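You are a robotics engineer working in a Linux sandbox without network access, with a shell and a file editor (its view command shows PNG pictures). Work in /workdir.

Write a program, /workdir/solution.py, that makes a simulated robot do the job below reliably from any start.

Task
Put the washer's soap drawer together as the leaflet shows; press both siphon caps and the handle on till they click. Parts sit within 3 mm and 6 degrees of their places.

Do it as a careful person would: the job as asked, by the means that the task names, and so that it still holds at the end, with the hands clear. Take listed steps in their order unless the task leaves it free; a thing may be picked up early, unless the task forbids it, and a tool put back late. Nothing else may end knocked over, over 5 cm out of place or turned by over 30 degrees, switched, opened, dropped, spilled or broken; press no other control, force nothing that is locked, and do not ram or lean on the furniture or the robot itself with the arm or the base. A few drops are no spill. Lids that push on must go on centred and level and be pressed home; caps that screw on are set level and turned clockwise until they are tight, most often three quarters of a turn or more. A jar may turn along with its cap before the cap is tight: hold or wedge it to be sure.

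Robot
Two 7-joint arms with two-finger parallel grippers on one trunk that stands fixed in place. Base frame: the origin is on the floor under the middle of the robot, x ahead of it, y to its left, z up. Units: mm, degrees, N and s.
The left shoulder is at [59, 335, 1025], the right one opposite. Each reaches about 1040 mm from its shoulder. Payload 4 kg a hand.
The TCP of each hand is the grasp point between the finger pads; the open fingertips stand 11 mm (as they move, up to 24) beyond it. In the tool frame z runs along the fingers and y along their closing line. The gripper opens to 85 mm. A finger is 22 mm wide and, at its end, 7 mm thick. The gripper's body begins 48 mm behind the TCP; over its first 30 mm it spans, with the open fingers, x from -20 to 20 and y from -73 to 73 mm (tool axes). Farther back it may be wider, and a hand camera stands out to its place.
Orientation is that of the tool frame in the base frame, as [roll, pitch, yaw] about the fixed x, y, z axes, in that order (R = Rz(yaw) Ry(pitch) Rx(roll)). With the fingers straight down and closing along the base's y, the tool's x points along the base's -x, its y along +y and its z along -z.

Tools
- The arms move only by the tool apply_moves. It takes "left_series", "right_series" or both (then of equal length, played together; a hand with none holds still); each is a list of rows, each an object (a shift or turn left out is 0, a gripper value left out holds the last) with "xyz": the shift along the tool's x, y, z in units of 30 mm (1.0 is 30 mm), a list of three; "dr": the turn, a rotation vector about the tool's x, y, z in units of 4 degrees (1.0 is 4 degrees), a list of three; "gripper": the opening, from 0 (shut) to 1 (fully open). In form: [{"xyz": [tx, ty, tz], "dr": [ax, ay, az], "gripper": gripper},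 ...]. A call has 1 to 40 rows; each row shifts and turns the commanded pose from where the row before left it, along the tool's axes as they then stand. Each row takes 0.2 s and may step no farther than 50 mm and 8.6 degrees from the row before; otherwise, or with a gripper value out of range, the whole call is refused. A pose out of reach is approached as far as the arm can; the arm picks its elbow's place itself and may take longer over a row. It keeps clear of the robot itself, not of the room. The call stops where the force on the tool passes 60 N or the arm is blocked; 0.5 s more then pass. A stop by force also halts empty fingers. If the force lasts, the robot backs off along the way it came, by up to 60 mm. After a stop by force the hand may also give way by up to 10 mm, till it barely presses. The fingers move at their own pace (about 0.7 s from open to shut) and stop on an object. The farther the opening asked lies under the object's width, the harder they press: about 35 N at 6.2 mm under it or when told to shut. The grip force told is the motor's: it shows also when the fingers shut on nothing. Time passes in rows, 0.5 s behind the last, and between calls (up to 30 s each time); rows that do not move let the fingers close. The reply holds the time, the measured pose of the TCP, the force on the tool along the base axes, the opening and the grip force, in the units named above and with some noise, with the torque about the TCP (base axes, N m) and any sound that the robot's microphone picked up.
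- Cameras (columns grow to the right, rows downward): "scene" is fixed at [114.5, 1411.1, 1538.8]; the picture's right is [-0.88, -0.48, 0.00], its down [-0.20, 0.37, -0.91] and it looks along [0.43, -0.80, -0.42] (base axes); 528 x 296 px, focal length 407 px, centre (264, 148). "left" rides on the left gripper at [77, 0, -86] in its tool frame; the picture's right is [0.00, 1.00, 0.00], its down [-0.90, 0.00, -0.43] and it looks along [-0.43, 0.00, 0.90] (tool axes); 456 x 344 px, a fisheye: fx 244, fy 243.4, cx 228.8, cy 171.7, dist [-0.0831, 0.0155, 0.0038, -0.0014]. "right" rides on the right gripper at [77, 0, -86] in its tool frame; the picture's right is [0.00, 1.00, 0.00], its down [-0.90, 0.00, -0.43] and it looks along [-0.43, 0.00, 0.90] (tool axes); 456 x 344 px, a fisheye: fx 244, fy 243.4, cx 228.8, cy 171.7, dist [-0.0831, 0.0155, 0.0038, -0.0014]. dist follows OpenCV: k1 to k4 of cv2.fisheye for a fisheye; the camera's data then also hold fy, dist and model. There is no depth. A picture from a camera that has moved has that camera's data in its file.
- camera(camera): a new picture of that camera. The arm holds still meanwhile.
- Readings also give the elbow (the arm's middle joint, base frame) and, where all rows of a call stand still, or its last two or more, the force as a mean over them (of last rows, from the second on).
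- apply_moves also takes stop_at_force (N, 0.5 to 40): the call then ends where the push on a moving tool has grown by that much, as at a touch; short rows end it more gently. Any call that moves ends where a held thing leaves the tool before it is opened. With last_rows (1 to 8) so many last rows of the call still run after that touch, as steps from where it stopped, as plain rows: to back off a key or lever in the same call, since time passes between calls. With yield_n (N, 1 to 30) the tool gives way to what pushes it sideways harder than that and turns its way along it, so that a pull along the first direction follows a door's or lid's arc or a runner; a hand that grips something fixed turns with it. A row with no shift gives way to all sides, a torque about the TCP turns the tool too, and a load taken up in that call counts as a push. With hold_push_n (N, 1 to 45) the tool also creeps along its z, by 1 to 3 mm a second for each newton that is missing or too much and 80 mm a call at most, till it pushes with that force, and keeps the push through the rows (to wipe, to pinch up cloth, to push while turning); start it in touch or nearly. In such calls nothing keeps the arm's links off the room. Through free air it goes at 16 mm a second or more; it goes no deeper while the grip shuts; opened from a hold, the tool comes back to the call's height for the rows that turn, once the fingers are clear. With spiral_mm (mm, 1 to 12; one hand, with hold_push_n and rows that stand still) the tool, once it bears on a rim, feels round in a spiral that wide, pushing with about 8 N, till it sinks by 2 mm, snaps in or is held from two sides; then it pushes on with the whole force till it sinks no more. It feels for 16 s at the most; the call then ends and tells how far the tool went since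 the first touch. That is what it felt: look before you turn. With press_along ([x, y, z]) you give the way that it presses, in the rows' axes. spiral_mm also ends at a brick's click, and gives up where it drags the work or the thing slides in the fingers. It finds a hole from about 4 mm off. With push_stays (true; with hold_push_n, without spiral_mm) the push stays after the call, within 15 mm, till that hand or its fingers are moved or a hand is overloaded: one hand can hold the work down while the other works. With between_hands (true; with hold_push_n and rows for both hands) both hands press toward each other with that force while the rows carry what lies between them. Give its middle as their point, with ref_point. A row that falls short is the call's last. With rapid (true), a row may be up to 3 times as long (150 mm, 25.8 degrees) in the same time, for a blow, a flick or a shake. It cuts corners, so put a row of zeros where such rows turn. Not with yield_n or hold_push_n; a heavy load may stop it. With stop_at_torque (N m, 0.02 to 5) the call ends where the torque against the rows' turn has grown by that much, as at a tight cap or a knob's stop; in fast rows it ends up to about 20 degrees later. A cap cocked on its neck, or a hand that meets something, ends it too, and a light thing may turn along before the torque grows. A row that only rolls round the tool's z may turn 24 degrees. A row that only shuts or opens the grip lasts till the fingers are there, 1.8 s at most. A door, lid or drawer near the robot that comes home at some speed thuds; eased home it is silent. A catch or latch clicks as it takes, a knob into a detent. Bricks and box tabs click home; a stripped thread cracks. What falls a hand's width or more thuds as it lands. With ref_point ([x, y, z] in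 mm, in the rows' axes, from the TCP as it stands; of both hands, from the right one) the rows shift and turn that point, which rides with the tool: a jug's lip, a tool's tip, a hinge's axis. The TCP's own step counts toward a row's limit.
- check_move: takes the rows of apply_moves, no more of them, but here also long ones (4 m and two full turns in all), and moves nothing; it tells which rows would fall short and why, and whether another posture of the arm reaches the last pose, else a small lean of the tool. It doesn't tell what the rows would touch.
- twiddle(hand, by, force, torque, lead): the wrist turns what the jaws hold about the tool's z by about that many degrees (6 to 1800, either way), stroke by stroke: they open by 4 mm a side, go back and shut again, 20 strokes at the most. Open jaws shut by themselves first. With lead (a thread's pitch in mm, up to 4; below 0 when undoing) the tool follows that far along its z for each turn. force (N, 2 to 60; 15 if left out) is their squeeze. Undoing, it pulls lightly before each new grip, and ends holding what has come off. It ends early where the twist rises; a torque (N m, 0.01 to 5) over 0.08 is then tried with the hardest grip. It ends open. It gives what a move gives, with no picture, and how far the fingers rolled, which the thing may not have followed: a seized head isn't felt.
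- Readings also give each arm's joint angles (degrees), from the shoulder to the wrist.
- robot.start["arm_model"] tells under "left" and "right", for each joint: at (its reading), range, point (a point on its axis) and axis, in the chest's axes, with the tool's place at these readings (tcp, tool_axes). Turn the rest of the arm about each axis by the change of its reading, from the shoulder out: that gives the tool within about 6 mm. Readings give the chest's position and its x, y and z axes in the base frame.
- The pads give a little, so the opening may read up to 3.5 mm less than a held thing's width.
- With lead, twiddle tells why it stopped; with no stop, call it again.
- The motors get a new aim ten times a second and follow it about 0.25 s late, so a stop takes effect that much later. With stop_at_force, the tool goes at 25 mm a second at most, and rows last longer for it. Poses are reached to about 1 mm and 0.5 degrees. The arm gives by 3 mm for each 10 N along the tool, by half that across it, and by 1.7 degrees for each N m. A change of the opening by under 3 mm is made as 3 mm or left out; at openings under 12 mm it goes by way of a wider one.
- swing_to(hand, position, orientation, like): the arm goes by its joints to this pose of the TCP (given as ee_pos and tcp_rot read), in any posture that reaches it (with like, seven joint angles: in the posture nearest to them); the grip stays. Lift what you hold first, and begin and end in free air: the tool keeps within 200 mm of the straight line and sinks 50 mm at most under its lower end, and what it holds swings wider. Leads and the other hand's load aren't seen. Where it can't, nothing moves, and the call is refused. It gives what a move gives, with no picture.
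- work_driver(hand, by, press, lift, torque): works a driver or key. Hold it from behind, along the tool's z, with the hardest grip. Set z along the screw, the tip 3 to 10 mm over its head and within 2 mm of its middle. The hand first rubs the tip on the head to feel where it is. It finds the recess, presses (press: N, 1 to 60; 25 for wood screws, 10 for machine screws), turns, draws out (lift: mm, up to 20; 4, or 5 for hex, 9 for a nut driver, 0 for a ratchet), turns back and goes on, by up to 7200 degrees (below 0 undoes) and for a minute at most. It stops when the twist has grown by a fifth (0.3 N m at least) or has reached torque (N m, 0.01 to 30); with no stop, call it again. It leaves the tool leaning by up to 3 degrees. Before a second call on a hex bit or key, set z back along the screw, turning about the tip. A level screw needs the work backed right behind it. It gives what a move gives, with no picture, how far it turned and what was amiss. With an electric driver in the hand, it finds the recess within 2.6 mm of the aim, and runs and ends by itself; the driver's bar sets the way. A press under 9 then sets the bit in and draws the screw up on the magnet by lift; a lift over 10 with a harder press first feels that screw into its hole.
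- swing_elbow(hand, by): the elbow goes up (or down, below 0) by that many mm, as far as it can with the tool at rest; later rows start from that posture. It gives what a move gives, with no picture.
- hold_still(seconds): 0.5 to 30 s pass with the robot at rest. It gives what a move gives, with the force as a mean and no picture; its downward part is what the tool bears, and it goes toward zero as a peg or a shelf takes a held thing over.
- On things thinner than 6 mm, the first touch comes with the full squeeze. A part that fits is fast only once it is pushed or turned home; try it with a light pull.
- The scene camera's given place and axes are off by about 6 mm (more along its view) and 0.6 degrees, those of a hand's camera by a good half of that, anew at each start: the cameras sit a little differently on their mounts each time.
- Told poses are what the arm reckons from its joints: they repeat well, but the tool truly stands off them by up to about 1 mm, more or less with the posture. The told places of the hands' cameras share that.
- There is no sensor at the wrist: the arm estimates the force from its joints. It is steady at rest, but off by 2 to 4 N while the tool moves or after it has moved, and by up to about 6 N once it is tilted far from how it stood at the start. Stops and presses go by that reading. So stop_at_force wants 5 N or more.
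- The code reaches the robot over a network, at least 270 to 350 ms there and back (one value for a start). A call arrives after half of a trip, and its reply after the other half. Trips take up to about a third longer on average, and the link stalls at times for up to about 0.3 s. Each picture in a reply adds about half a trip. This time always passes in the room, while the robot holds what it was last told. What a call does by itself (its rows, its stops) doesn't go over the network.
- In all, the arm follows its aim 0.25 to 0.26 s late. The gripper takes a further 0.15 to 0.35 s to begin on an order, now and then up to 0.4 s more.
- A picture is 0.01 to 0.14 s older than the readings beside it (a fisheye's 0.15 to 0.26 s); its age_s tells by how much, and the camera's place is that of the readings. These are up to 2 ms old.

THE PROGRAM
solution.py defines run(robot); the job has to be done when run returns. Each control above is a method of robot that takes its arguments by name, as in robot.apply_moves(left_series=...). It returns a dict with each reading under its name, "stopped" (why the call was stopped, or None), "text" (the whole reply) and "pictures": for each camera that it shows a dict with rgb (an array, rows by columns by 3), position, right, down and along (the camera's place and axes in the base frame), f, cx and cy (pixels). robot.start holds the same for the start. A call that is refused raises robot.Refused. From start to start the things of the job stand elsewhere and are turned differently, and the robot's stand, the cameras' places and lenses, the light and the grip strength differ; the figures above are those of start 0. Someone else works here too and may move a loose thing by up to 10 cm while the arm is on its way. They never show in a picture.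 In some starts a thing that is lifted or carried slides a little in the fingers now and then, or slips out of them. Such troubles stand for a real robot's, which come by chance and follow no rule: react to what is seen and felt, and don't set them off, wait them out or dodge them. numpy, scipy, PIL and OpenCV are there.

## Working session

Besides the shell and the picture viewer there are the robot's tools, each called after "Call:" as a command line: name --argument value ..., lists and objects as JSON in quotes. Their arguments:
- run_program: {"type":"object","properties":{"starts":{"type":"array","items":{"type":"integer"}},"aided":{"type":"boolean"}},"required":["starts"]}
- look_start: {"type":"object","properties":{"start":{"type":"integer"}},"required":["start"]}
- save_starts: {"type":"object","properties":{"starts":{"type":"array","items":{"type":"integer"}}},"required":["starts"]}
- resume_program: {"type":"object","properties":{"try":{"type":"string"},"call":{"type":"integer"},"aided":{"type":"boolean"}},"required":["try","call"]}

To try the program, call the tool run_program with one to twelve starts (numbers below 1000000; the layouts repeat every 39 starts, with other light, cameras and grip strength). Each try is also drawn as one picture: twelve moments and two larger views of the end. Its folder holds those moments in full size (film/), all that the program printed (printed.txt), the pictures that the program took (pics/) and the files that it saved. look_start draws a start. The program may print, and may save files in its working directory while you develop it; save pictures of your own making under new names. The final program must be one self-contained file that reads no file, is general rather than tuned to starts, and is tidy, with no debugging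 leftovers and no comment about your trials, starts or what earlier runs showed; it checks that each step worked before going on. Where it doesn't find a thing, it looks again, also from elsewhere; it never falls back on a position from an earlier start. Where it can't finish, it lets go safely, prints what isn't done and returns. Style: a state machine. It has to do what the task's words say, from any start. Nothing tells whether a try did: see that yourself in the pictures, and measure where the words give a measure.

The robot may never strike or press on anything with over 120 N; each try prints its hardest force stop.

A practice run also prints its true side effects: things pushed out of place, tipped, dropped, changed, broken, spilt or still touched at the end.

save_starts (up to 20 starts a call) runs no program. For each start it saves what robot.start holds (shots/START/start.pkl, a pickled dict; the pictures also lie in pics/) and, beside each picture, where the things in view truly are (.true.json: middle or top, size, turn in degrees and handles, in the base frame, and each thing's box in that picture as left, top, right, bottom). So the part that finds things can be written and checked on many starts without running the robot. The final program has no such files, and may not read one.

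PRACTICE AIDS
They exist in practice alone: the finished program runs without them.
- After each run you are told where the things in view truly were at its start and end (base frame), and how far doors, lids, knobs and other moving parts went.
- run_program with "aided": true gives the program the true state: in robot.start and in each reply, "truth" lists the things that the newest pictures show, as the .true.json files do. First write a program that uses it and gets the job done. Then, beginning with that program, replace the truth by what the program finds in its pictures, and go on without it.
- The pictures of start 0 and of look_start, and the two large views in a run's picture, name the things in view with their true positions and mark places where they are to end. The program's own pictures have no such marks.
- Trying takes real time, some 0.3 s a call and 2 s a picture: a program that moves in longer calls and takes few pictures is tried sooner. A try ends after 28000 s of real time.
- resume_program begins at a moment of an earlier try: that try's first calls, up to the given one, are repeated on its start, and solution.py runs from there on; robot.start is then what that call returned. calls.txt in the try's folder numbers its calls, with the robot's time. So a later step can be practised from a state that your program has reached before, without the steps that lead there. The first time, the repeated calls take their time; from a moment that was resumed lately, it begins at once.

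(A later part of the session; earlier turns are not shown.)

```bash
cd /workdir; cat src/60_bench.py
```

```text
# ------------------------------------------------------------------ the work place

GAZES = unit(np.array([(across, up, 1) for across in (0, -0.35, 0.35) for up in (-0.1, -0.4)]) @ EYE[:3, :3].T)
STANCES = np.array([turn(heading(azimuth), tilt) @ turn(Z, yaw) @ turn(Y, 180)
                    for tilt in (0, 12, 24, 36, 46, 56) for azimuth in range(0, 360, 30 if tilt else 360)
                    for yaw in range(0, 360, 15)])
WIDE_BERTH = 21.0
GROUND_SIZE = (TABLE.high - TABLE.low)[:2].astype(int)


@lru_cache(maxsize=60)
def tops(shape, place):
    """The squares of the ground's map that a shape at a place (as bytes) stands over, and its height there."""
    body, eye = Body(shape, np.frombuffer(place).reshape(4, 4)), 1e6 * Z
    flat = np.clip(carry(body.pose, shape.hull)[:, :2], 0, GROUND_SIZE - 1).astype(int)
    window = tuple(slice(low, high + 1) for low, high in zip(flat.min(0), flat.max(0)))
    rays = unit(np.moveaxis(np.mgrid[window + (slice(1),)], 0, -1) - eye)[:, :, 0]
    return window, eye[2] + body.entry(eye, rays.reshape(-1, 3)).reshape(rays.shape[:2]) * rays[..., 2]


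class Ground:
    """The height of all that stands on the table, for each square millimetre: what a loose part rests on."""

    def __init__(self, board, bodies):
        self.frame = board @ pose(TABLE.low * (1, 1, 0))
        heights = np.full(GROUND_SIZE, TABLE.high[2], np.float32)
        for body in bodies:
            window, top = tops(body.shape, (inverse(self.frame) @ body.pose).tobytes())
            heights[window] = np.maximum(heights[window], top)
        self.lean, self.fat = cv2.erode(heights, np.ones((4, 4))), cv2.dilate(heights, np.ones((7, 7)))

    def lifts(self, shape, poses):
        """How far each pose of a shape would have to rise to rest on it, at the least and at the most."""
        local, points = inverse(self.frame) @ poses, np.vstack([shape.creases[0][::3], shape.skin[0][::17]])
        points = points @ local[:, :3, :3].transpose(0, 2, 1) + local[:, None, :3, 3]
        x, y = np.clip(np.round(points[..., :2]).astype(int), 0, GROUND_SIZE - 1).transpose(2, 0, 1)
        return [(heights[x, y] - points[..., 2]).max(1) for heights in (self.lean, self.fat)]

    def misfit(self, shape, poses):
        """How far each pose is sunk into it (above 0) or floats over it (below 0)."""
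        return np.clip(0, *self.lifts(shape, poses))

    def settle(self, shape, poses):
        poses = np.array(poses)
        poses[:, 2, 3] += self.lifts(shape, poses)[0]
        return poses


def cheapest_first(choices, surcharge, most):
    """Yields choices, given as (cost, ...), by their whole cost.  The surcharge, which is None for
    a choice that will not do, is slow to work out; that is done for the likeliest few only."""
    priced = []
    for index in np.argsort([choice[0] for choice in choices]):
        cost, *choice = choices[index]
        while priced and priced[0][0] <= cost:
            yield choices[heapq.heappop(priced)[1]][1:]
        extra = surcharge(*choice)
        if extra is not None:
            heapq.heappush(priced, (cost + extra, index))
            most -= 1
        if most == 0:
            break
    yield from (choices[index][1:] for _, index in sorted(priced))


class Bench:
    """What is known of the work place, and how the hands get about in it."""

    def __init__(self, robot):
        self.robot, self.readings = robot, dict(robot.start)
        self.arms = [Arm(robot, name, self.readings) for name in ("left", "right")]
        self.board, self.table, self.racks = Body(BOARD, None), Body(TABLE, None), Body(RACKS, None, "black")
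        self.shell, self.leaflet = Body(SHELL, None, "grey"), Body(LEAFLET, None, "any")
        self.surrounds, self.parts = Body(SURROUNDS, None), kit(self.shell)
        self.unrest, self.random = 0, np.random.default_rng(0)

    def lay_out(self, board):
        self.board.pose = self.table.pose = self.racks.pose = self.surrounds.pose = board

    def on_board(self, x, y, z=0.0):
        return carry(self.board.pose, (x, y, z))

    def things(self, *but):
        """Everything whose place is known, but for these."""
        bodies = [self.board, self.table, self.racks, self.shell, self.leaflet] + self.parts
        return [body for body in bodies if body.pose is not None and body not in but]

    def obstacles(self, *but):
        return self.things(*but) + [self.surrounds]

    def other(self, arm):
        return self.arms[arm is self.arms[0]]

    def view(self, reply, arm):
        return View(reply["pictures"][arm.name], arm, arm.tool, [arm.hand] + self.other(arm).limbs)

    def look(self, arm):
        self.readings.update(self.robot.camera(camera=arm.name))
        return self.view(self.readings, arm)

    def room(self, arm, tool, bodies, enough=WIDE_BERTH):
        """How far the hand, with what it holds or the space between its fingers, would be from these bodies."""
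        held = carry(inverse(arm.hold), arm.load.shape.hull) if arm.load else JAWS.hull
        return clearance(carry(tool, np.vstack([arm.hand.shape.hull[::3], held[::2]])), bodies, enough)

    def crowded(self, arm, tool, margin=0.0):
        """Whether an arm would come too near the other one at a tool pose."""
        other = self.other(arm)
        return (cdist(arm.bones(tool), other.bones(other.aim)).min() < 135 + margin
                or self.room(arm, tool, other.limbs, 31 + margin) < 30 + margin)

    def clear_above(self, arm, tool):
        """The lowest pose over a tool pose that gives everything a wide berth, and the room that it has."""
        poses = [shift(z=height) @ tool for height in range(0, 121, 15)]
        rooms = [self.room(arm, raised, self.obstacles(arm.load)) for raised in poses]
        return poses[np.argmax(rooms)], max(rooms)

    def detours(self, arm, start, end, chances):
        """The corners of ways between two poses: straight, over the top, and some that are drawn by lot."""
        yield []
        for rise, aside in itertools.product((0, 30, 65, 110, 170), (0 * X, -0.8 * X, 1.5 * arm.side * Y)):
            level = max(start[2, 3], end[2, 3]) + rise
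            yield [pose(aside * rise + (level - tool[2, 3]) * Z) @ tool for tool in (start, end)]
        for _ in range(chances):
            yield [pose(self.random.normal((-30, 50 * arm.side, 50), 50)) @ tool @ shift(z=-self.random.uniform(0, 70))
                   for tool in (start, end)]

    def routes(self, arm, goal, alone, chances):
        """Clear ways from where the tool is to a pose in free air."""
        (start, first_room), (end, last_room) = self.clear_above(arm, arm.aim), self.clear_above(arm, goal)
        bodies, needed = self.obstacles(arm.load), min(first_room, last_room) - 3
        least_slack = min(arm.slack([start, end]).min(), 0) - 5
        for corners in self.detours(arm, start, end, chances):
            poses = arm.sweep([start] + corners + [end])
            if arm.slack(poses).min() > least_slack and all(
                    self.room(arm, tool, bodies) > needed and (alone or not self.crowded(arm, tool, -15))
                    for tool in poses[::2] + poses[1::2]):
                yield blend(arm.aim, start, 15) + [start] + poses + [end] + blend(end, goal, 15)

    def go(self, arm, goal, chances=0, first=True):
        """Takes the tool to a pose in free air, if it can; if it goes first, a free hand makes way for it."""
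        self.unwind(arm)
        other = self.other(arm)
        first = first and not other.load
        for poses in itertools.islice(self.routes(arm, goal, first, chances), 2 + chances // 10):
            if first and any(self.crowded(arm, tool, 40) for tool in poses[::-1]):
                self.park(other)
            if arm.can_follow(poses):
                arm.move(poses)
                return True
        return False

    def travel(self, arm, goal):
        if not self.go(arm, goal, 60):
            self.swing_away(arm)
            if not self.go(arm, goal, 60):
                raise Trouble(f"there is no clear way for the {arm.name} hand")

    def parking_place(self, arm):
        return shift(420, 550 * arm.side, self.board.pose[2, 3] + 280) @ turn(Z, 150 * arm.side) @ turn(Y, 180)

    def park(self, arm):
        if apart(arm.aim, self.parking_place(arm))[0] > 20 and not self.go(arm, self.parking_place(arm), 60, False):
            self.swing_away(arm)

    def swing_away(self, arm):
        """Goes up high, and from there by the joints to the parking place, in the usual posture."""
        arm.follow([shift(z=max(self.board.pose[2, 3] + 260 - arm.aim[2, 3], 0)) @ arm.aim], step=20)
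        arm.swing(self.parking_place(arm))

    def unwind(self, arm):
        """Brings an arm that has strayed from its usual posture back to it."""
        if arm.flipped:
            self.swing_away(arm)
        arm.raise_elbow()

    def let_go(self, arm, gap, way_back):
        """Opens the fingers a little, draws them off what they stand round, and opens them wide above it."""
        arm.load, arm.way_back = None, way_back
        if way_back is not None:
            arm.open_round(arm.opening, gap)
            arm.move([way_back], step=12)
            arm.way_back = None
        if arm.opening < FULL_OPENING - 3:
            arm.follow([shift(z=max(self.board.pose[2, 3] + 125 - arm.aim[2, 3], 0)) @ arm.aim])
            arm.set_fingers(FULL_OPENING)

    def blocker(self, part):
        """A loose part that lies where this one has to go, or None."""
        way = np.vstack([carry(part.place @ step, part.shape.hull) for step in [np.eye(4)] + part.entry_path()])
        loose = [other for other in self.parts if other is not part and not other.fitted and other.pose is not None]
        return next((other for other in loose if clearance(way, [other], 5.0) < 4), None)

    def vantages(self, arms, points, wishes, distance, subject):
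        """Arms and tool poses that show the points from about one of the wished-for sides, the best first."""
        busy = [body for arm in self.arms if arm.load for body in arm.limbs]
        crowd = cKDTree(np.vstack([carry(body.pose, body.shape.hull[::5]) for body in busy + [self.shell]]))
        choices = []
        for arm, (rank, gaze), extra in itertools.product(arms, enumerate(GAZES), (0, 35, 70, 110)):
            toward = -STANCES[:, :3, :3] @ gaze
            off_wish = np.degrees(np.arccos(np.clip((toward @ unit(np.array(wishes)).T).max(1), -1, 1)))
            tools, toward, off_wish = STANCES[off_wish < 35], toward[off_wish < 35], off_wish[off_wish < 35]
            tools[:, :3, 3] = points.mean(0) + toward * (distance + extra) - tools[:, :3, :3] @ EYE[:3, 3]
            slack, twist = arm.slack(tools), arm.posture(tools)[3]
            costs = (off_wish + 5 * min(rank, 2) + 0.25 * extra + 15 * (1 + tools[:, 2, 2]) + 0.5 * np.maximum(15 - slack, 0)
                     + 0.03 * arm.trespass(tools) + 0.03 * np.abs(twist - arm.posture(arm.aim)[3])
                     + 0.01 * np.linalg.norm(tools[:, :3, 3] - arm.aim[:3, 3], axis=1))
            hands = arm.hand.shape.hull[::60] @ tools[:, :3, :3].transpose(0, 2, 1) + tools[:, None, :3, 3]
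            usable = ((slack > 2) & (hands[..., 2].min(1) > self.board.pose[2, 3] + 25)
                      & np.isinf(crowd.query(hands, distance_upper_bound=32)[0]).all(1))
            choices += [(cost, arm, tool) for cost, tool in zip(costs[usable], tools[usable])]

        def hidden(arm, tool):
            if self.room(arm, tool, self.obstacles()) < WIDE_BERTH or busy and self.crowded(arm, tool):
                return None
            blinds = self.things(subject) + busy + [Body(arm.hand.shape, tool)]
            return 90 * (1 - in_sight(carry(tool, EYE[:3, 3]), points, blinds).mean())

        return cheapest_first(choices, hidden, 150)

    def look_at(self, points, wishes, distance, arms=None, subject=None):
        """A picture of the points; after setbacks it is taken from another side."""
        free = arms or [arm for arm in self.arms if not arm.load]
        wishes = carry(turn(Z, min(self.unrest, 3) * self.random.uniform(-15, 15)), wishes)
        for arm, tool in itertools.islice(self.vantages(free, points, wishes, distance, subject), 12):
            if self.go(arm, tool):
                return self.look(arm)
        raise Trouble("there is no place to look from")

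    def patch(self, x, y, z, half_x, half_y, count=5):
        """Points spread over a level patch above the board."""
        steps = np.linspace(-1, 1, count)
        return carry(self.board.pose, [(x + i * half_x, y + j * half_y, z) for i in steps for j in steps])

    def tour(self):
        """Pictures of the whole table."""
        return [self.look_at(self.patch(*patch), [wish], distance, [arm]) for arm in self.arms[::-1]
                for patch, wish, distance in (((10, arm.side * 270, 0, 120, 80), heading(-90 * arm.side, 85), 310),
                                              ((10, arm.side * 330, 0, 120, 50), heading(90 * arm.side, 62), 290),
                                              ((0, arm.side * 20, 58, 110, 110), Z, 240),
                                              ((55, -20, 58, 70, 120), heading(90 * arm.side, 52), 230),
                                              ((55, -20, 58, 70, 120), heading(180, 55), 210))]

    # ---- measuring things

    def find_kit(self, views):
        """Sets the cameras' places and colours, and the places of the board, the shell and the leaflet."""
        pads = Body(OPEN_PADS, np.eye(4))
        pad_views = [view_of_pads([view for view in views if view.arm is arm]) for arm in self.arms]
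        for view in pad_views:
            find_mount(view, pads)
        fit_edges([silhouette(view, "wood") for view in views], {self.board: play(15, (0.01, 0.01, 3))},
                  [], [self.shell], reaches=(24, 18, 12, 8, 6, 4))
        self.shell.pose = self.board.pose @ SHELL_STANDS
        fit_edges(views + pad_views, {self.shell: play(3, (0.01, 0.01, 1))}, [pads],
                  reaches=(6, 5, 4, 3, 2, 2, 1.5, 1.5), mounts=True)
        if support(views, self.shell, [])[0] < 0.62:
            raise Trouble("the drawer's shell is not plain to see")
        self.lay_out(self.shell.pose @ inverse(SHELL_STANDS))
        for view in views:
            view.casts.clear()
        floor = self.patch(*SHELL_STANDS[:2, 3], FLOOR + 0.5, 55, 100, 12)
        for arm in self.arms:
            tones = np.vstack([sample(view.rgb, view.project(floor)[None])[0][view.sees(floor, [self.shell])]
                               for view in views if view.arm is arm])
            tint = tones[np.argsort(tones.sum(1))[:len(tones) // 3]].mean(0)
            arm.white = tint / tint.mean() * np.median(tones)
        places = [self.board.pose @ shift(x, y) @ LEAFLET_STANDS for x in (0, 7) for y in range(-140, 100, 4)]
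        self.leaflet.pose = max(places, key=lambda place: support(views, Body(LEAFLET, place), [self.shell])[0])

    def ground(self, *but):
        return Ground(self.board.pose, self.things(self.table, *but))

    def follow_shell(self, views, free=()):
        """Measures the shell again, with the free bodies; the parts that are in it go along."""
        before, free = self.shell.pose, {self.shell: play((1, 1.5, 0.5), (0.05, 0.05, 0.3)), **dict(free)}
        fit_edges(views, free, [], self.things(*free), reaches=(5, 4, 3, 2, 1.5, 1.5))
        for part in self.parts:
            if part.fitted and part not in free:
                part.pose = self.shell.pose @ inverse(before) @ part.pose

    def borne_out(self, part, views):
        """How well the edges in the pictures bear out a part's pose (1 at best)."""
        share, count = support(views, part, self.things(part))
        return share * min(count / 40, 1)

    def gauge(self, part, views, slack):
        """Measures a part and what it goes on in the same pictures; tells how well they bear the part out."""
        self.follow_shell(views, {part: slack, **({} if part.base is self.shell else {part.base: play(0.7, 0.5)})})
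        return self.borne_out(part, views)

    def gauge_load(self, arm, views):
        """Measures how a part sits in the fingers, in which it may have slid and swung."""
        part, others, found = arm.load, self.things(arm.load), []
        slack = play((3, 0.7, 3), (1.5, 5, 1.5), arm.tool[:3, :3])
        for x, z, swing in sorted(itertools.product((0, -5, 5), (0, 5, -5, 10), (0, -8, 8, -16, 16)), key=np.linalg.norm):
            part.pose = arm.tool @ nudge((x, 0, z, 0, swing, 0)) @ inverse(arm.hold)
            fit_edges(views, {part: slack}, [], others, reaches=(5, 4, 3, 2, 1.5, 1.5))
            found.append((self.borne_out(part, views), part.pose))
            if found[-1][0] > 0.72:
                break
        part.pose = max(found, key=lambda result: result[0])[1]
        if self.gauge(part, views, slack) < 0.5:
            raise Trouble(f"the {part.name} is not plain to see in the fingers")
        arm.hold = inverse(part.pose) @ arm.tool


class Search:
    """Looks for one part in some pictures."""

    def __init__(self, bench, part, views):
        self.bench, self.part, self.ground = bench, part, bench.ground(part)
        self.evidence = [view.evidence(part.colour, bench.table, bench.things(part)) for view in views]

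    def watching(self, point):
        """The evidence of the pictures that were taken near a point and face it."""
        return [seen for seen in self.evidence if np.linalg.norm(seen.view.eye - point) < 450
                and seen.view.sees(point[None], [])[0]]

    def patches(self):
        """The middles of the biggest patches of the part's colour."""
        xs, ys = np.arange(TABLE.low[0], 300, 4.0), np.arange(TABLE.low[1], TABLE.high[1], 4.0)
        heights, size = (10, 35, 60), self.part.shape.size
        plans = np.array([cv2.GaussianBlur(sum(
            overhead(view, np.maximum(likeness, 0), self.bench.board.pose @ shift(z=height), xs, ys)
            for view, likeness, _ in self.evidence), (0, 0), size / 28) * (1 - height / 200) for height in heights])
        for _ in range(4):
            level, row, column = np.unravel_index(plans.argmax(), plans.shape)
            if plans.max() > 0.08:
                yield self.bench.on_board(xs[row], ys[column], heights[level])
            plans[:, np.hypot(xs[:, None] - xs[row], ys - ys[column]) < size / 2] = 0

    def merit(self, evidence, poses):
        """How well poses cover the part's colour, and rest low on what is under them."""
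        shape = self.part.shape
        right, wrong = coverage(evidence, shape, poses)
        height = (poses @ np.r_[shape.middle, 1])[:, 2] - self.bench.board.pose[2, 3]
        return right - wrong - 0.002 * height - 0.02 * np.minimum(np.abs(self.ground.misfit(shape, poses)), 15)

    def resting(self, spot, merit):
        """The best poses near a spot in which the part lies flat."""
        shape, settle = self.part.shape, partial(self.ground.settle, self.part.shape)
        for rest in self.part.rests:
            poses = settle([pose(spot) @ turn(Z, yaw) @ rest @ pose(-shape.middle) for yaw in range(0, 360, 15)])
            first = merit(poses).argmax()
            for best in poses[[first, (first + 12) % 24]]:
                for spreads in ((shape.size / 9, shape.size / 9, 0, 0, 0, 14), (2, 2, 0, 5, 5, 3)):
                    best = climb(merit, best, spreads, shape.middle, settle=settle)
                yield best

    def leaning(self, spot, merit):
        """The best poses near a spot in which the part lies anyhow."""
        shape, random = self.part.shape, np.random.default_rng(2)
        steps = np.hstack([random.normal(size=(2000, 3)) * shape.size / 12,
                           Rotation.random(2000, random_state=2).as_rotvec(degrees=True)])
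        poses = self.ground.settle(shape, pose(spot) @ nudge(steps) @ pose(-shape.middle))
        spreads = np.repeat([shape.size / 12, 14], 3)
        poses = np.array([climb(merit, start, spreads, shape.middle, 5) for start in poses[np.argsort(-merit(poses))[:8]]])
        best = poses[merit(poses).argmax()]
        for axis, degrees in [(X, 0), (X, 180), (Y, 90), (Y, 180), (Y, 270), (Z, 180)]:
            yield climb(merit, best @ turn(axis, degrees, shape.middle), spreads / 2, shape.middle, 9)

    def guesses(self, way):
        """The five likeliest rough poses of the part."""
        found = []
        for spot in self.patches():
            merit = partial(self.merit, self.watching(spot))
            if self.watching(spot):
                found += [(merit(place[None])[0], place) for place in way(spot, merit)]
        return [place for value, place in sorted(found, key=lambda guess: -guess[0])[:5] if value > 0.03]

    def refine(self, start):
        """Fits the part from a rough pose, and tells how well the pictures bear that out (1 at best)."""
        part, others = self.part, self.bench.things(self.part)
        part.pose = start
        evidence = self.watching(part.middle)
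        views = [seen.view for seen in evidence]
        if not views:
            return 0.0
        fit_edges(views, {part: play(3, 5)}, [], others, reaches=(5, 4, 3, 2))
        part.level()
        misfit = self.ground.misfit(part.shape, part.pose[None])[0]
        if abs(misfit) < 6:
            part.pose = shift(z=misfit) @ part.pose
        fit_edges(views, {part: play((2, 2, 0.25), (1, 1, 3))}, [], others, reaches=(3, 2, 1.5, 1.5))
        right, wrong = (share[0] for share in coverage(evidence, part.shape, part.pose[None]))
        agreement = (right - wrong + 0.01) / (right + wrong + 0.04)
        return self.bench.borne_out(part, views) * np.clip(agreement / 0.5, 0, 1) * (1 if abs(misfit) < 6 else 0.75)

    def bears_out(self):
        """Whether nothing in the pictures speaks against the part's being where it is thought to be."""
        part, views = self.part, [seen.view for seen in self.evidence]
        twin = Body(part.shape, part.pose)
        others = self.bench.things(part)
        fit_edges(views, {twin: play(1.5, 1.5)}, [], others, reaches=(4, 3, 2))
        share, count = support(views, twin, others)
        right, wrong = coverage(self.evidence, part.shape, twin.pose[None])
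        return (share > 0.4 or count < 25) and wrong[0] < right[0] + 0.05

    def confirm(self):
        """Whether the part lies about as it was thought to; it is then measured."""
        before = self.part.pose
        if self.refine(before) > 0.62 and apart(before, self.part.pose)[0] < 12:
            return True
        self.part.pose = before
        return False

    def spot(self):
        """Looks for the part, first where it was; its pose is None if it is not in the pictures."""
        part, found = self.part, [(0.0, None)]
        if part.pose is not None:
            found.append((self.refine(part.pose), part.pose))
        for way in (self.resting, self.leaning):
            if max(merit for merit, _ in found) < 0.7:
                found += [(self.refine(start), part.pose) for start in self.guesses(way)]
        merit, place = max(found, key=lambda result: result[0])
        part.pose = place if merit > 0.48 else None
        return part.pose is not None
```

```bash
cd /workdir; cat src/70_plans.py src/20_shapes.py
```

```text
# ------------------------------------------------------------------ choosing a grip

Plan = namedtuple("Plan", "arm grip gap place final onward", defaults=[None])
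FINGER_GAP, APPROACH, STAND_OFF = 5.0, 40.0, 55.0
ANY_WAY_UP = nudge(np.hstack([np.zeros((4000, 3)), Rotation.random(4000, random_state=3).as_rotvec(degrees=True)]))


def open_hand(grip, gap):
    return hand_shape(round(min(grip.width + 2 * gap, FULL_OPENING)))


def finger_room(bench, part, place, grip, gap):
    """The room that the hand has round a part that stands at a place; 0 if it touches the ground."""
    hull, tool = open_hand(grip, gap).hull, place @ grip.hold
    points = carry(tool, hull)
    if abs(tool[2, 1]) > 0.85 or clearance(points, [bench.board, bench.table], 1.0) < 0.8:
        return 0.0
    points = np.vstack([points] + [carry(above(tool, height), hull[::2]) for height in (APPROACH / 2, APPROACH)])
    return clearance(points, bench.obstacles(part, bench.board, bench.table), 8.0)


def ease(arm, tools, stations=(np.eye(4), shift(z=60)), steepest=62):
    """What it costs to work at these tool poses; it is infinite where the arm cannot."""
    slack = np.min([arm.slack(station @ tools) for station in stations], axis=0)
    tilt = np.degrees(np.arccos(np.clip(-tools[..., 2, 2], -1, 1)))
    cost = 0.6 * np.maximum(22 - slack, 0) + (tilt / 15) ** 2 + 0.02 * arm.trespass(tools)
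    return np.where((slack > 0) & (tilt < steepest), cost, np.inf)


class Planner:
    """Finds the shortest way for a part from where it lies to its place."""

    def __init__(self, bench, part):
        self.bench, self.part = bench, part

    def room_here(self, grip):
        """The room that the hand has for a grip on the part, and the gap to leave on either side."""
        room = finger_room(self.bench, self.part, self.part.pose, grip, FINGER_GAP)
        if room > FINGER_GAP / 2:
            return room, FINGER_GAP
        return min(finger_room(self.bench, self.part, self.part.pose, grip, FINGER_GAP / 2), FINGER_GAP / 2), FINGER_GAP / 2

    def costs_here(self, arm, grips):
        whims = self.bench.random.uniform(0, 5 * self.bench.unrest, len(grips))
        return ease(arm, self.part.pose @ np.array([grip.hold for grip in grips])) + [grip.cost for grip in grips] + whims

    def pairings(self, grips, places, extras, final):
        """Plans that take the part to one of the places in one grip, the cheapest first."""
        room_here = lru_cache(None)(lambda g: self.room_here(grips[g]))
        room_there = lru_cache(None)(
            lambda p, g: finger_room(self.bench, self.part, places[p], grips[g], 0 if final else FINGER_GAP))

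        def cramped(arm, p, g):
            if room_here(g)[0] > 1.2 and room_there(p, g) > (0.5 if final else 1.2):
                return 4 * (16 - room_here(g)[0] - room_there(p, g))
            return None

        choices, stations = [], self.part.stations() if final else (np.eye(4), shift(z=60))
        for arm in self.bench.arms:
            costs = self.costs_here(arm, grips)
            for g in np.flatnonzero(np.isfinite(costs)):
                totals = costs[g] + extras + ease(arm, places @ grips[g].hold, stations)
                choices += [(totals[p], arm, p, g) for p in np.flatnonzero(np.isfinite(totals))]
        for arm, p, g in cheapest_first(choices, cramped, 1000):
            yield Plan(arm, grips[g], room_here(g)[1], places[p], final)

    def direct(self):
        places = self.part.place @ np.array(self.part.twins)
        return next(self.pairings(self.part.grips(), places, np.zeros(len(places)), True), None)

    def free_spots(self):
        """The middles of the emptiest patches in each half of the board, and the room that they have."""
        bench = self.bench
        points = bench.patch(0, 0, 8, BOARD.high[0] - 40, BOARD.high[1] - 40, 25)
        bodies = bench.things(self.part, bench.board, bench.table) + [Body(PANEL, bench.shell.pose @ shift(0, 155))]
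        room = np.min([body.shape.distance(carry(inverse(body.pose), points)) for body in bodies], axis=0)
        for side in (-1, 1) * 4:
            best = np.argmax(room * (side * (points[:, 1] - bench.board.pose[1, 3]) > 0))
            if room[best] > 22:
                yield points[best], room[best]
            room[np.linalg.norm(points - points[best], axis=1) < 45] = 0

    def shifts(self):
        """Plans that put the part down on a free patch of the board."""
        bench, part, choices = self.bench, self.part, []
        others = bench.things(part, bench.board, bench.table)
        for (spot, room), yaw, (rest, cost) in itertools.product(self.free_spots(), range(0, 360, 30), part.set_downs()):
            place = pose(spot) @ turn(Z, yaw) @ rest @ pose(-part.shape.middle)
            place[2, 3] += bench.board.pose[2, 3] - carry(place, part.shape.hull)[:, 2].min()
            if clearance(carry(place, part.shape.hull), others) > 10:
                choices.append((place, cost + 0.2 * max(60 - room, 0)))
        return self.pairings(part.loose_grips(), *map(np.array, zip(*choices)), False) if choices else iter(())

    def by_stops(self, stops):
        """The first move of a way with so many stops on the board."""
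        part, start, tried = self.part, self.part.pose, set()
        if not stops:
            return self.direct() or (self.hand_over() if part.passes else None)
        for plan in self.shifts():
            if plan.place.tobytes() not in tried:
                tried.add(plan.place.tobytes())
                part.pose = plan.place
                onward = part.topples() or any(self.by_stops(fewer) for fewer in range(stops))
                part.pose = start
                if onward:
                    return plan
                if len(tried) > 4 * stops ** 3:
                    break
        return None

    def meeting(self, giver, first, taker, second):
        """Where in the air both hands can hold the part with these grips, or None."""
        bench, part, giving = self.bench, self.part, Body(open_hand(first, FINGER_GAP), first.hold)
        taking = open_hand(second, FINGER_GAP).hull
        if any(clearance(carry(second.hold @ shift(z=-back), taking), [giving], 31) < room
               for back, room in ((0, 5), (20, 5), (STAND_OFF, 20))):
            return None
        choices = []
        for (spot, room), height in itertools.product(itertools.islice(self.free_spots(), 4), (90, 140)):
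            places = pose(spot + height * Z) @ ANY_WAY_UP @ pose(-part.shape.middle)
            tools = [places @ first.hold, places @ second.hold]
            spread = giver.side * (giver.joints(tools[0])[0] - taker.joints(tools[1])[0])[:, 1]
            costs = (ease(giver, tools[0], steepest=95) + ease(taker, tools[1], steepest=95)
                     + 0.1 * (height - room - spread) + np.where(spread > 220, 0, np.inf))
            choices += [(costs[k], places[k]) for k in np.argsort(costs)[:12] if np.isfinite(costs[k])]
        points = np.vstack([part.shape.hull, carry(first.hold, giving.shape.hull), carry(second.hold, taking)])[::3]
        clear = (place for _, place in sorted(choices, key=lambda choice: choice[0])
                 if clearance(carry(place, points), bench.obstacles(part), 30) > 25)
        return next(clear, None)

    def hand_over(self):
        """A plan that picks the part up anyhow and passes it to the other hand."""
        bench, part, grips = self.bench, self.part, self.part.loose_grips()
        endings = sorted(((ease(arm, part.place @ twin @ grip.hold, part.stations()) + grip.cost,
                           Plan(arm, grip, FINGER_GAP, part.place @ twin, True))
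                          for arm, twin, grip in itertools.product(bench.arms, part.twins, part.grips())),
                         key=lambda ending: ending[0])
        endings = [plan for cost, plan in endings[:60]
                   if np.isfinite(cost) and finger_room(bench, part, plan.place, plan.grip, 0) > 1.2]
        choices = [(cost, arm, grip) for arm in bench.arms
                   for cost, grip in zip(self.costs_here(arm, grips), grips) if np.isfinite(cost)]

        def cramped(arm, grip):
            room = self.room_here(grip)[0]
            return 3 * (8 - room) if room > 1.2 else None

        for giver, grip in cheapest_first(choices, cramped, 24):
            for ending in [plan for plan in endings if plan.arm is not giver][:16]:
                place = self.meeting(giver, grip, ending.arm, ending.grip)
                if place is not None:
                    return Plan(giver, grip, self.room_here(grip)[1], place, False, ending)
        return None

    def best(self):
        return self.by_stops(0) or self.by_stops(1) or self.by_stops(2)

    def prod(self):
        """A plan to push the part home with the shut fingers."""
        return next(self.pairings(self.part.prods(), self.part.pose[None], np.zeros(1), False), None)


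# ------------------------------------------------------------------ shapes

def spread(low, high, spacing):
    count = max(1, int(round((high - low) / spacing)))
    return low + (np.arange(count) + 0.5) * (high - low) / count, (high - low) / count


def circle(radius, spacing):
    turns, _ = spread(0, 2 * np.pi, min(spacing / radius, 0.5))
    return np.column_stack([np.cos(turns), np.sin(turns), 0 * turns])


class Shape:
    """Boxes (x0, x1, y0, y1, z0, z1), rods along z (x, y, z0, z1, radius) and the mouths of
    holes (middle, outward normal, radius)."""

    def __init__(self, boxes=(), rods=(), holes=(), spacing=3.0):
        self.boxes = np.sort(np.array(boxes, float).reshape(-1, 3, 2), axis=2)
        self.rods, self.holes, self.spacing = list(rods), list(holes), spacing
        spans = list(self.boxes) + [[(x - r, x + r), (y - r, y + r), (a, b)] for x, y, a, b, r in rods]
        self.low, self.high = np.min(spans, axis=(0, 2)), np.max(spans, axis=(0, 2))
        self.middle, self.size = (self.low + self.high) / 2, np.linalg.norm(self.high - self.low)

    def distance(self, points):
        """Signed distance of points from the surface."""
        best = np.full(len(points), np.inf)
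        overs = [np.maximum(box[:, 0] - points, points - box[:, 1]) for box in self.boxes]
        overs += [np.column_stack([np.hypot(points[:, 0] - x, points[:, 1] - y) - r,
                                   np.maximum(a - points[:, 2], points[:, 2] - b)])
                  for x, y, a, b, r in self.rods]
        for over in overs:
            best = np.minimum(best, np.linalg.norm(np.maximum(over, 0), axis=1) + np.minimum(over.max(1), 0))
        return best

    def entry(self, eye, rays, grown=0.0):
        """How far each ray from the eye runs before it enters the shape."""
        def slabs(low, high, reciprocal):
            first, second = (low - grown - eye) * reciprocal, (high + grown - eye) * reciprocal
            return np.minimum(first, second), np.maximum(first, second)

        result = np.full(len(rays), np.inf)
        reciprocal = 1 / np.where(np.abs(rays) < 1e-9, 1e-9, rays)
        near, far = slabs(self.low, self.high, reciprocal)
        close = np.flatnonzero((near.max(1) < far.min(1)) & (far.min(1) > 0))
        rays, reciprocal, best = rays[close], reciprocal[close], result[close]
        spans = []
        for box in self.boxes:
            near, far = slabs(box[:, 0], box[:, 1], reciprocal)
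            spans.append((near.max(1), far.min(1)))
        for x, y, a, b, r in self.rods:
            near, far = slabs(np.full(3, a), np.full(3, b), reciprocal)
            start, square = eye[:2] - (x, y), (rays[:, :2] ** 2).sum(1) + 1e-12
            mid = -(rays[:, :2] @ start) / square
            half = np.sqrt(np.maximum(mid ** 2 - (start @ start - (r + grown) ** 2) / square, 0))
            spans.append((np.maximum(near[:, 2], mid - half), np.minimum(far[:, 2], mid + half)))
        for near, far in spans:
            best = np.where((near < far) & (near > 0), np.minimum(best, near), best)
        result[close] = best
        return result

    @cached_property
    def skin(self):
        """Points on the surface, and their normals scaled by the area each stands for."""
        points, normals = [], []
        for box, axis, side in itertools.product(self.boxes, range(3), (0, 1)):
            lines = [([box[k, side]], 1.0) if k == axis else spread(*box[k], self.spacing) for k in range(3)]
            points.append(np.array(list(itertools.product(*[line for line, _ in lines]))))
            area = np.prod([step for _, step in lines])
            normals.append(np.tile(np.eye(3)[axis] * (2 * side - 1) * area, (len(points[-1]), 1)))
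        for x, y, a, b, r in self.rods:
            heights, step = spread(a, b, self.spacing)
            ring = circle(r, self.spacing)
            points += [ring * r + (x, y, z) for z in heights]
            normals += [ring * 2 * np.pi * r / len(ring) * step] * len(heights)
            radii, step = spread(0, r, self.spacing)
            for radius, (z, sign) in itertools.product(radii, ((a, -1), (b, 1))):
                ring = circle(radius, self.spacing)
                points.append(ring * radius + (x, y, z))
                normals.append(np.tile(Z * sign * 2 * np.pi * radius / len(ring) * step, (len(ring), 1)))
        points, normals = np.vstack(points), np.vstack(normals)
        keep = self.distance(points + 0.1 * unit(normals)) > 0.05
        return points[keep], normals[keep]

    @cached_property
    def creases(self):
        """Points on the sharp outer edges, with the normals of the faces that meet there."""
        found = []
        for box, axis, i, j in itertools.product(self.boxes, range(3), (0, 1), (0, 1)):
            a, b = (axis + 1) % 3, (axis + 2) % 3
            line, _ = spread(*box[axis], self.spacing * 0.7)
            points = np.zeros((len(line), 3))
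            points[:, axis], points[:, a], points[:, b] = line, box[a, i], box[b, j]
            found.append(np.broadcast_arrays(points, np.eye(3)[a] * (2 * i - 1), np.eye(3)[b] * (2 * j - 1)))
        for x, y, a, b, r in self.rods:
            ring = circle(r, self.spacing * 0.5)
            found += [np.broadcast_arrays(ring * r + (x, y, z), ring, Z * sign) for z, sign in ((a, -1), (b, 1))]
        points, first, second = (np.vstack(column) for column in zip(*found))
        keep = np.all([self.distance(points + 0.2 * side) > 0.05
                       for side in (first + second, first - second, second - first)], axis=0)
        found = [(points[keep], first[keep], second[keep])]
        for middle, normal, r in self.holes:
            ring = circle(r, self.spacing * 0.5) @ frame_of(middle, normal, (1, 2, 3))[:3, :3].T
            found.append(np.broadcast_arrays(ring * r + middle, -ring, np.asarray(normal, float)))
        return [np.vstack(column) for column in zip(*found)]

    @cached_property
    def hull(self):
        """Points that stand for the shape when it is kept clear of other things."""
        return np.vstack([self.skin[0], self.creases[0]])

    def edges(self, eye):
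        """Edge points that face the eye, their directions, and which lie on the outline."""
        points, first, second = self.creases
        facing = [((eye - points) * normal).sum(1) > 0 for normal in (first, second)]
        keep = facing[0] | facing[1]
        found = [(points[keep], np.cross(first, second)[keep], (facing[0] ^ facing[1])[keep])]
        for x, y, a, b, r in self.rods:
            toward = np.r_[eye[:2] - (x, y), 0]
            share = min(r / (np.linalg.norm(toward) + 1e-9), 1.0)
            heights, _ = spread(a, b, self.spacing * 0.5)
            for sign in (-1, 1):
                normal = unit(toward) * share + np.cross(Z, unit(toward)) * sign * np.sqrt(1 - share ** 2)
                line = normal * r + (x, y, 0) + heights[:, None] * Z
                line = line[self.distance(line + 0.2 * normal) > 0.05]
                found.append((line, np.tile(Z, (len(line), 1)), np.ones(len(line), bool)))
        return [np.concatenate(column) for column in zip(*found)]


class Lines:
    """Straight edges (x0, x1, y0, y1, z0, z1) that hide nothing."""

    def __init__(self, spans):
        ends = np.array(spans, float).reshape(-1, 1, 3, 2)
        self.points = (ends[..., 0] + (ends[..., 1] - ends[..., 0]) * np.linspace(0.15, 0.85, 12)[:, None]).reshape(-1, 3)
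        self.ways = unit(ends[:, 0, :, 1] - ends[:, 0, :, 0]).repeat(12, axis=0)

    def entry(self, eye, rays, grown=0.0):
        return np.full(len(rays), np.inf)

    def edges(self, eye):
        return self.points, self.ways, np.ones(len(self.points), bool)


class Body:
    """A shape at a place in the base frame."""

    def __init__(self, shape, place, colour=None):
        self.shape, self.pose, self.colour = shape, place, colour

    @property
    def middle(self):
        return carry(self.pose, self.shape.middle)

    def entry(self, eye, rays, grown=0.0):
        return self.shape.entry(carry(inverse(self.pose), eye), rays @ self.pose[:3, :3], grown)


def clearance(points, bodies, enough=12.0):
    """The least distance from the points to the bodies, told up to 'enough'."""
    least = enough
    for body in bodies:
        local = carry(inverse(body.pose), points)
        local = local[((local > body.shape.low - least) & (local < body.shape.high + least)).all(1)]
        if len(local):
            least = min(least, body.shape.distance(local).min())
    return least


def mirrored(boxes, axis):
    boxes = np.array(boxes, float).reshape(-1, 3, 2)
    twins = boxes.copy()
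    twins[:, axis] *= -1
    return [box.ravel() for box in np.vstack([boxes, twins])]


def cheeks(x, y, length, inner, outer, height, along=0):
    """Two blocks with a gap between them that runs along x (0) or y (1)."""
    spans = [[(-length / 2, length / 2), (side * inner, side * outer)] for side in (-1, 1)]
    return [(*np.add(span[along], x), *np.add(span[1 - along], y), *height) for span in spans]


# ------------------------------------------------------------------ the drawings of the kit
# The board's frame lies in the middle of its top, with the leaflet toward +x and the drawer's
# front toward +y.  The frames of the parts lie in the middle of their feet.

NEAR_SLOTS, FAR_SLOTS, ROW = (20, -50), (40, -85), 34
POSTS = ((-ROW, 50), (-ROW, -15))
FLOOR, RIM, POST_TOP = 4.0, 56.0, 30.0
CAP_LENGTH, CAP_RADIUS = 38.0, 11.0
HOLE_HEIGHT, PEG_LENGTH = 45.0, 7.0
PLATE_RACKS = ((-15, -290), (85, -210), (-15, -210), (85, -290))

BOARD = Shape([(-140, 140, -340, 340, -10, 0)], spacing=6)
TABLE = Shape([(-155, 480, -385, 385, -40, -10)], spacing=20)
SURROUNDS = Shape(mirrored([(-155, 900, 530, 900, -40, 170)], 1), spacing=100)
RACKS = Shape(
    [box for x, y in PLATE_RACKS for box in cheeks(x, y, 40, 2.5, 8.5, (0, 12))]
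    + [box for y in (-35, 65) for box in cheeks(-100, y, 30, 2.5, 8.5, (0, 12), along=1)]
    + [box for x in (-15, 115) for box in cheeks(x, 304, 24, 4.5, 10.5, (0, 14))]
    + [box for y in (-90, 50) for box in cheeks(55, y, 40, 70.5, 76.5, (0, 12), along=1)]
    + [(25, 85, -146.5, -140.5, 0, 12), (13, 107, 198, 222, 0, 10)])
LEAFLET = Shape([(0, 4, -210, 210, 0, 305)], spacing=8)
LEAFLET_STANDS = shift(163, 0, -10) @ turn(Y, 30)
SHELL = Shape(
    mirrored([(66, 70, -120, 120, 0, RIM)], 0) + mirrored([(-70, 70, 116, 120, 0, RIM)], 1)
    + [(-70, 70, -120, 120, 0, FLOOR), (-35, 35, 120, 124.5, 0, 54), (-45, 45, 124.5, 128, 0, 54),
       (-51, 51, 120, 128, 0, 4)]
    + [box for y in NEAR_SLOTS for box in cheeks(-63, y, 6, 2.5, 5.5, (FLOOR, 48))]
    + [box for y in FAR_SLOTS for box in cheeks(63, y, 6, 2.5, 5.5, (FLOOR, 48))]
    + [box for y in (-113, 113) for box in cheeks(0, y, 6, 2.5, 5.5, (FLOOR, 48), along=1)],
    rods=[(x, y, FLOOR, POST_TOP, 4.2) for x, y in POSTS])
SHELL_STANDS = shift(55, -20)
CAP = Shape(rods=[(0, 0, 0, CAP_LENGTH - 2, CAP_RADIUS), (0, 0, CAP_LENGTH - 2, CAP_LENGTH, CAP_RADIUS - 1.8)])
LONG_DIVIDER = Shape(
    [(-115.5, 115.5, -2, 2, 0, 52), (-33, 3, -2, 2, 52, 70)]
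    + [box for x in NEAR_SLOTS for box in cheeks(x, 5, 6, 2.5, 5.5, (2, 45), along=1)]
    + [box for x in FAR_SLOTS for box in cheeks(x, -5, 6, 2.5, 5.5, (2, 45), along=1)])
TAB = (-12.5, 12.5, -2, 2, 48, 68)
PLATE = Shape([(-31.3, 31.3, -2, 2, 0, 48), TAB], spacing=2.5)
SIEVE = Shape([(-31.3, 31.3, -2, 2, 0, 7), TAB, (-31.3, 31.3, -2, 2, 41, 48)] + mirrored([(23.5, 31.3, -2, 2, 7, 41)], 0),
              spacing=2.5)
COVER = Shape([(-47, 47, -35, 35, 6, 9), (-29.5, -3, -5.5, 5.5, 9, 26)] + mirrored([(42.5, 45.5, -30.5, 30.5, 0, 6)], 0)
              + mirrored([(-45.5, 45.5, 27.5, 30.5, 0, 6)], 1), holes=[((22, 0, 9), Z, 16), ((22, 0, 6), -Z, 16)])
PANEL = Shape(
    [(-80, 80, -4, 4, 0, 80)] + mirrored([(45.5, 51, -12, -4, 4, 52), (38, 51, -12, -8.5, 4, 52)], 0),
    holes=[((x, 4, HOLE_HEIGHT), Y, 3.5) for x in (-35, 35)])
HANDLE = Shape([(-48.5, 48.5, -6.4, 6.4, 21, 35), (-49.6, 49.6, -8, 8, 22.6, 33.4)], spacing=2.5,
               rods=[rod for x in (-35, 35) for rod in ((x, 0, PEG_LENGTH, 21, 7), (x, 0, 0, PEG_LENGTH, 2.8))])


# ------------------------------------------------------------------ the hand, in its tool frame

FULL_OPENING = 85.0
EYE = pose((77, 0, -86), np.column_stack([Y, heading(180, -25.5), heading(180, 64.5)]))
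JAWS = Shape([(-11, 11, -30, 30, 0, 20)], spacing=7)
OPEN_PADS = Lines(mirrored([(-11.1, 8.4, 42.7, 42.7, 10.2, 10.2), (-11.1, -11.1, 42.7, 42.7, -25, 10.2),
                            (8.4, 8.4, 42.8, 51.3, 10.2, 10.2), (8.4, 8.4, 45.9, 45.9, -25, 10.2)], 1))


def fingertip(opening):
    """How far the fingertips stand beyond the TCP."""
    return np.sqrt(57.0 ** 2 - (opening / 2 - 6.5) ** 2) - 33.0


@lru_cache(maxsize=None)
def hand_shape(opening):
    half, tip = opening / 2, fingertip(opening)
    knuckle, crank = np.array([half + 25, tip - 50]), np.array([56 + opening / 7, -64 - opening * 0.28])
    boxes = [(-11, 11, half, half + 7.5, tip - 37.5, tip), (-8, 8, half, half + 13, tip - 38, tip - 5),
             (-14, 14, half + 2, half + 17, tip - 50, tip - 37), (-14, 14, half + 2, half + 26, tip - 55, tip - 42)]
    for share in np.linspace(0, 1, 6):
        y, z = knuckle + (crank - knuckle) * share
        boxes.append((-14, 14, y - 7, y + 7, z - 7, z + 7))
        y, z = (half + 10) * (1 - share) + 13 * share, (tip - 55) * (1 - share) - 80 * share
        boxes.append((-19, 19, y - 7, y + 7, z - 7, z + 7))
    return Shape(mirrored(boxes, 1) + [(-20, 20, -28, 28, -70, -48), (-20, 20, -44, 44, -100, -62),
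                                       (-59, -30, -16, 16, -122, -79), (62, 99, -17, 17, -115, -79),
                                       (35, 65, -17, 17, -126, -100), (35, 84, -47, 47, -168, -141)],
                 rods=[(0, 0, -320, -98, 42)], spacing=6)
```

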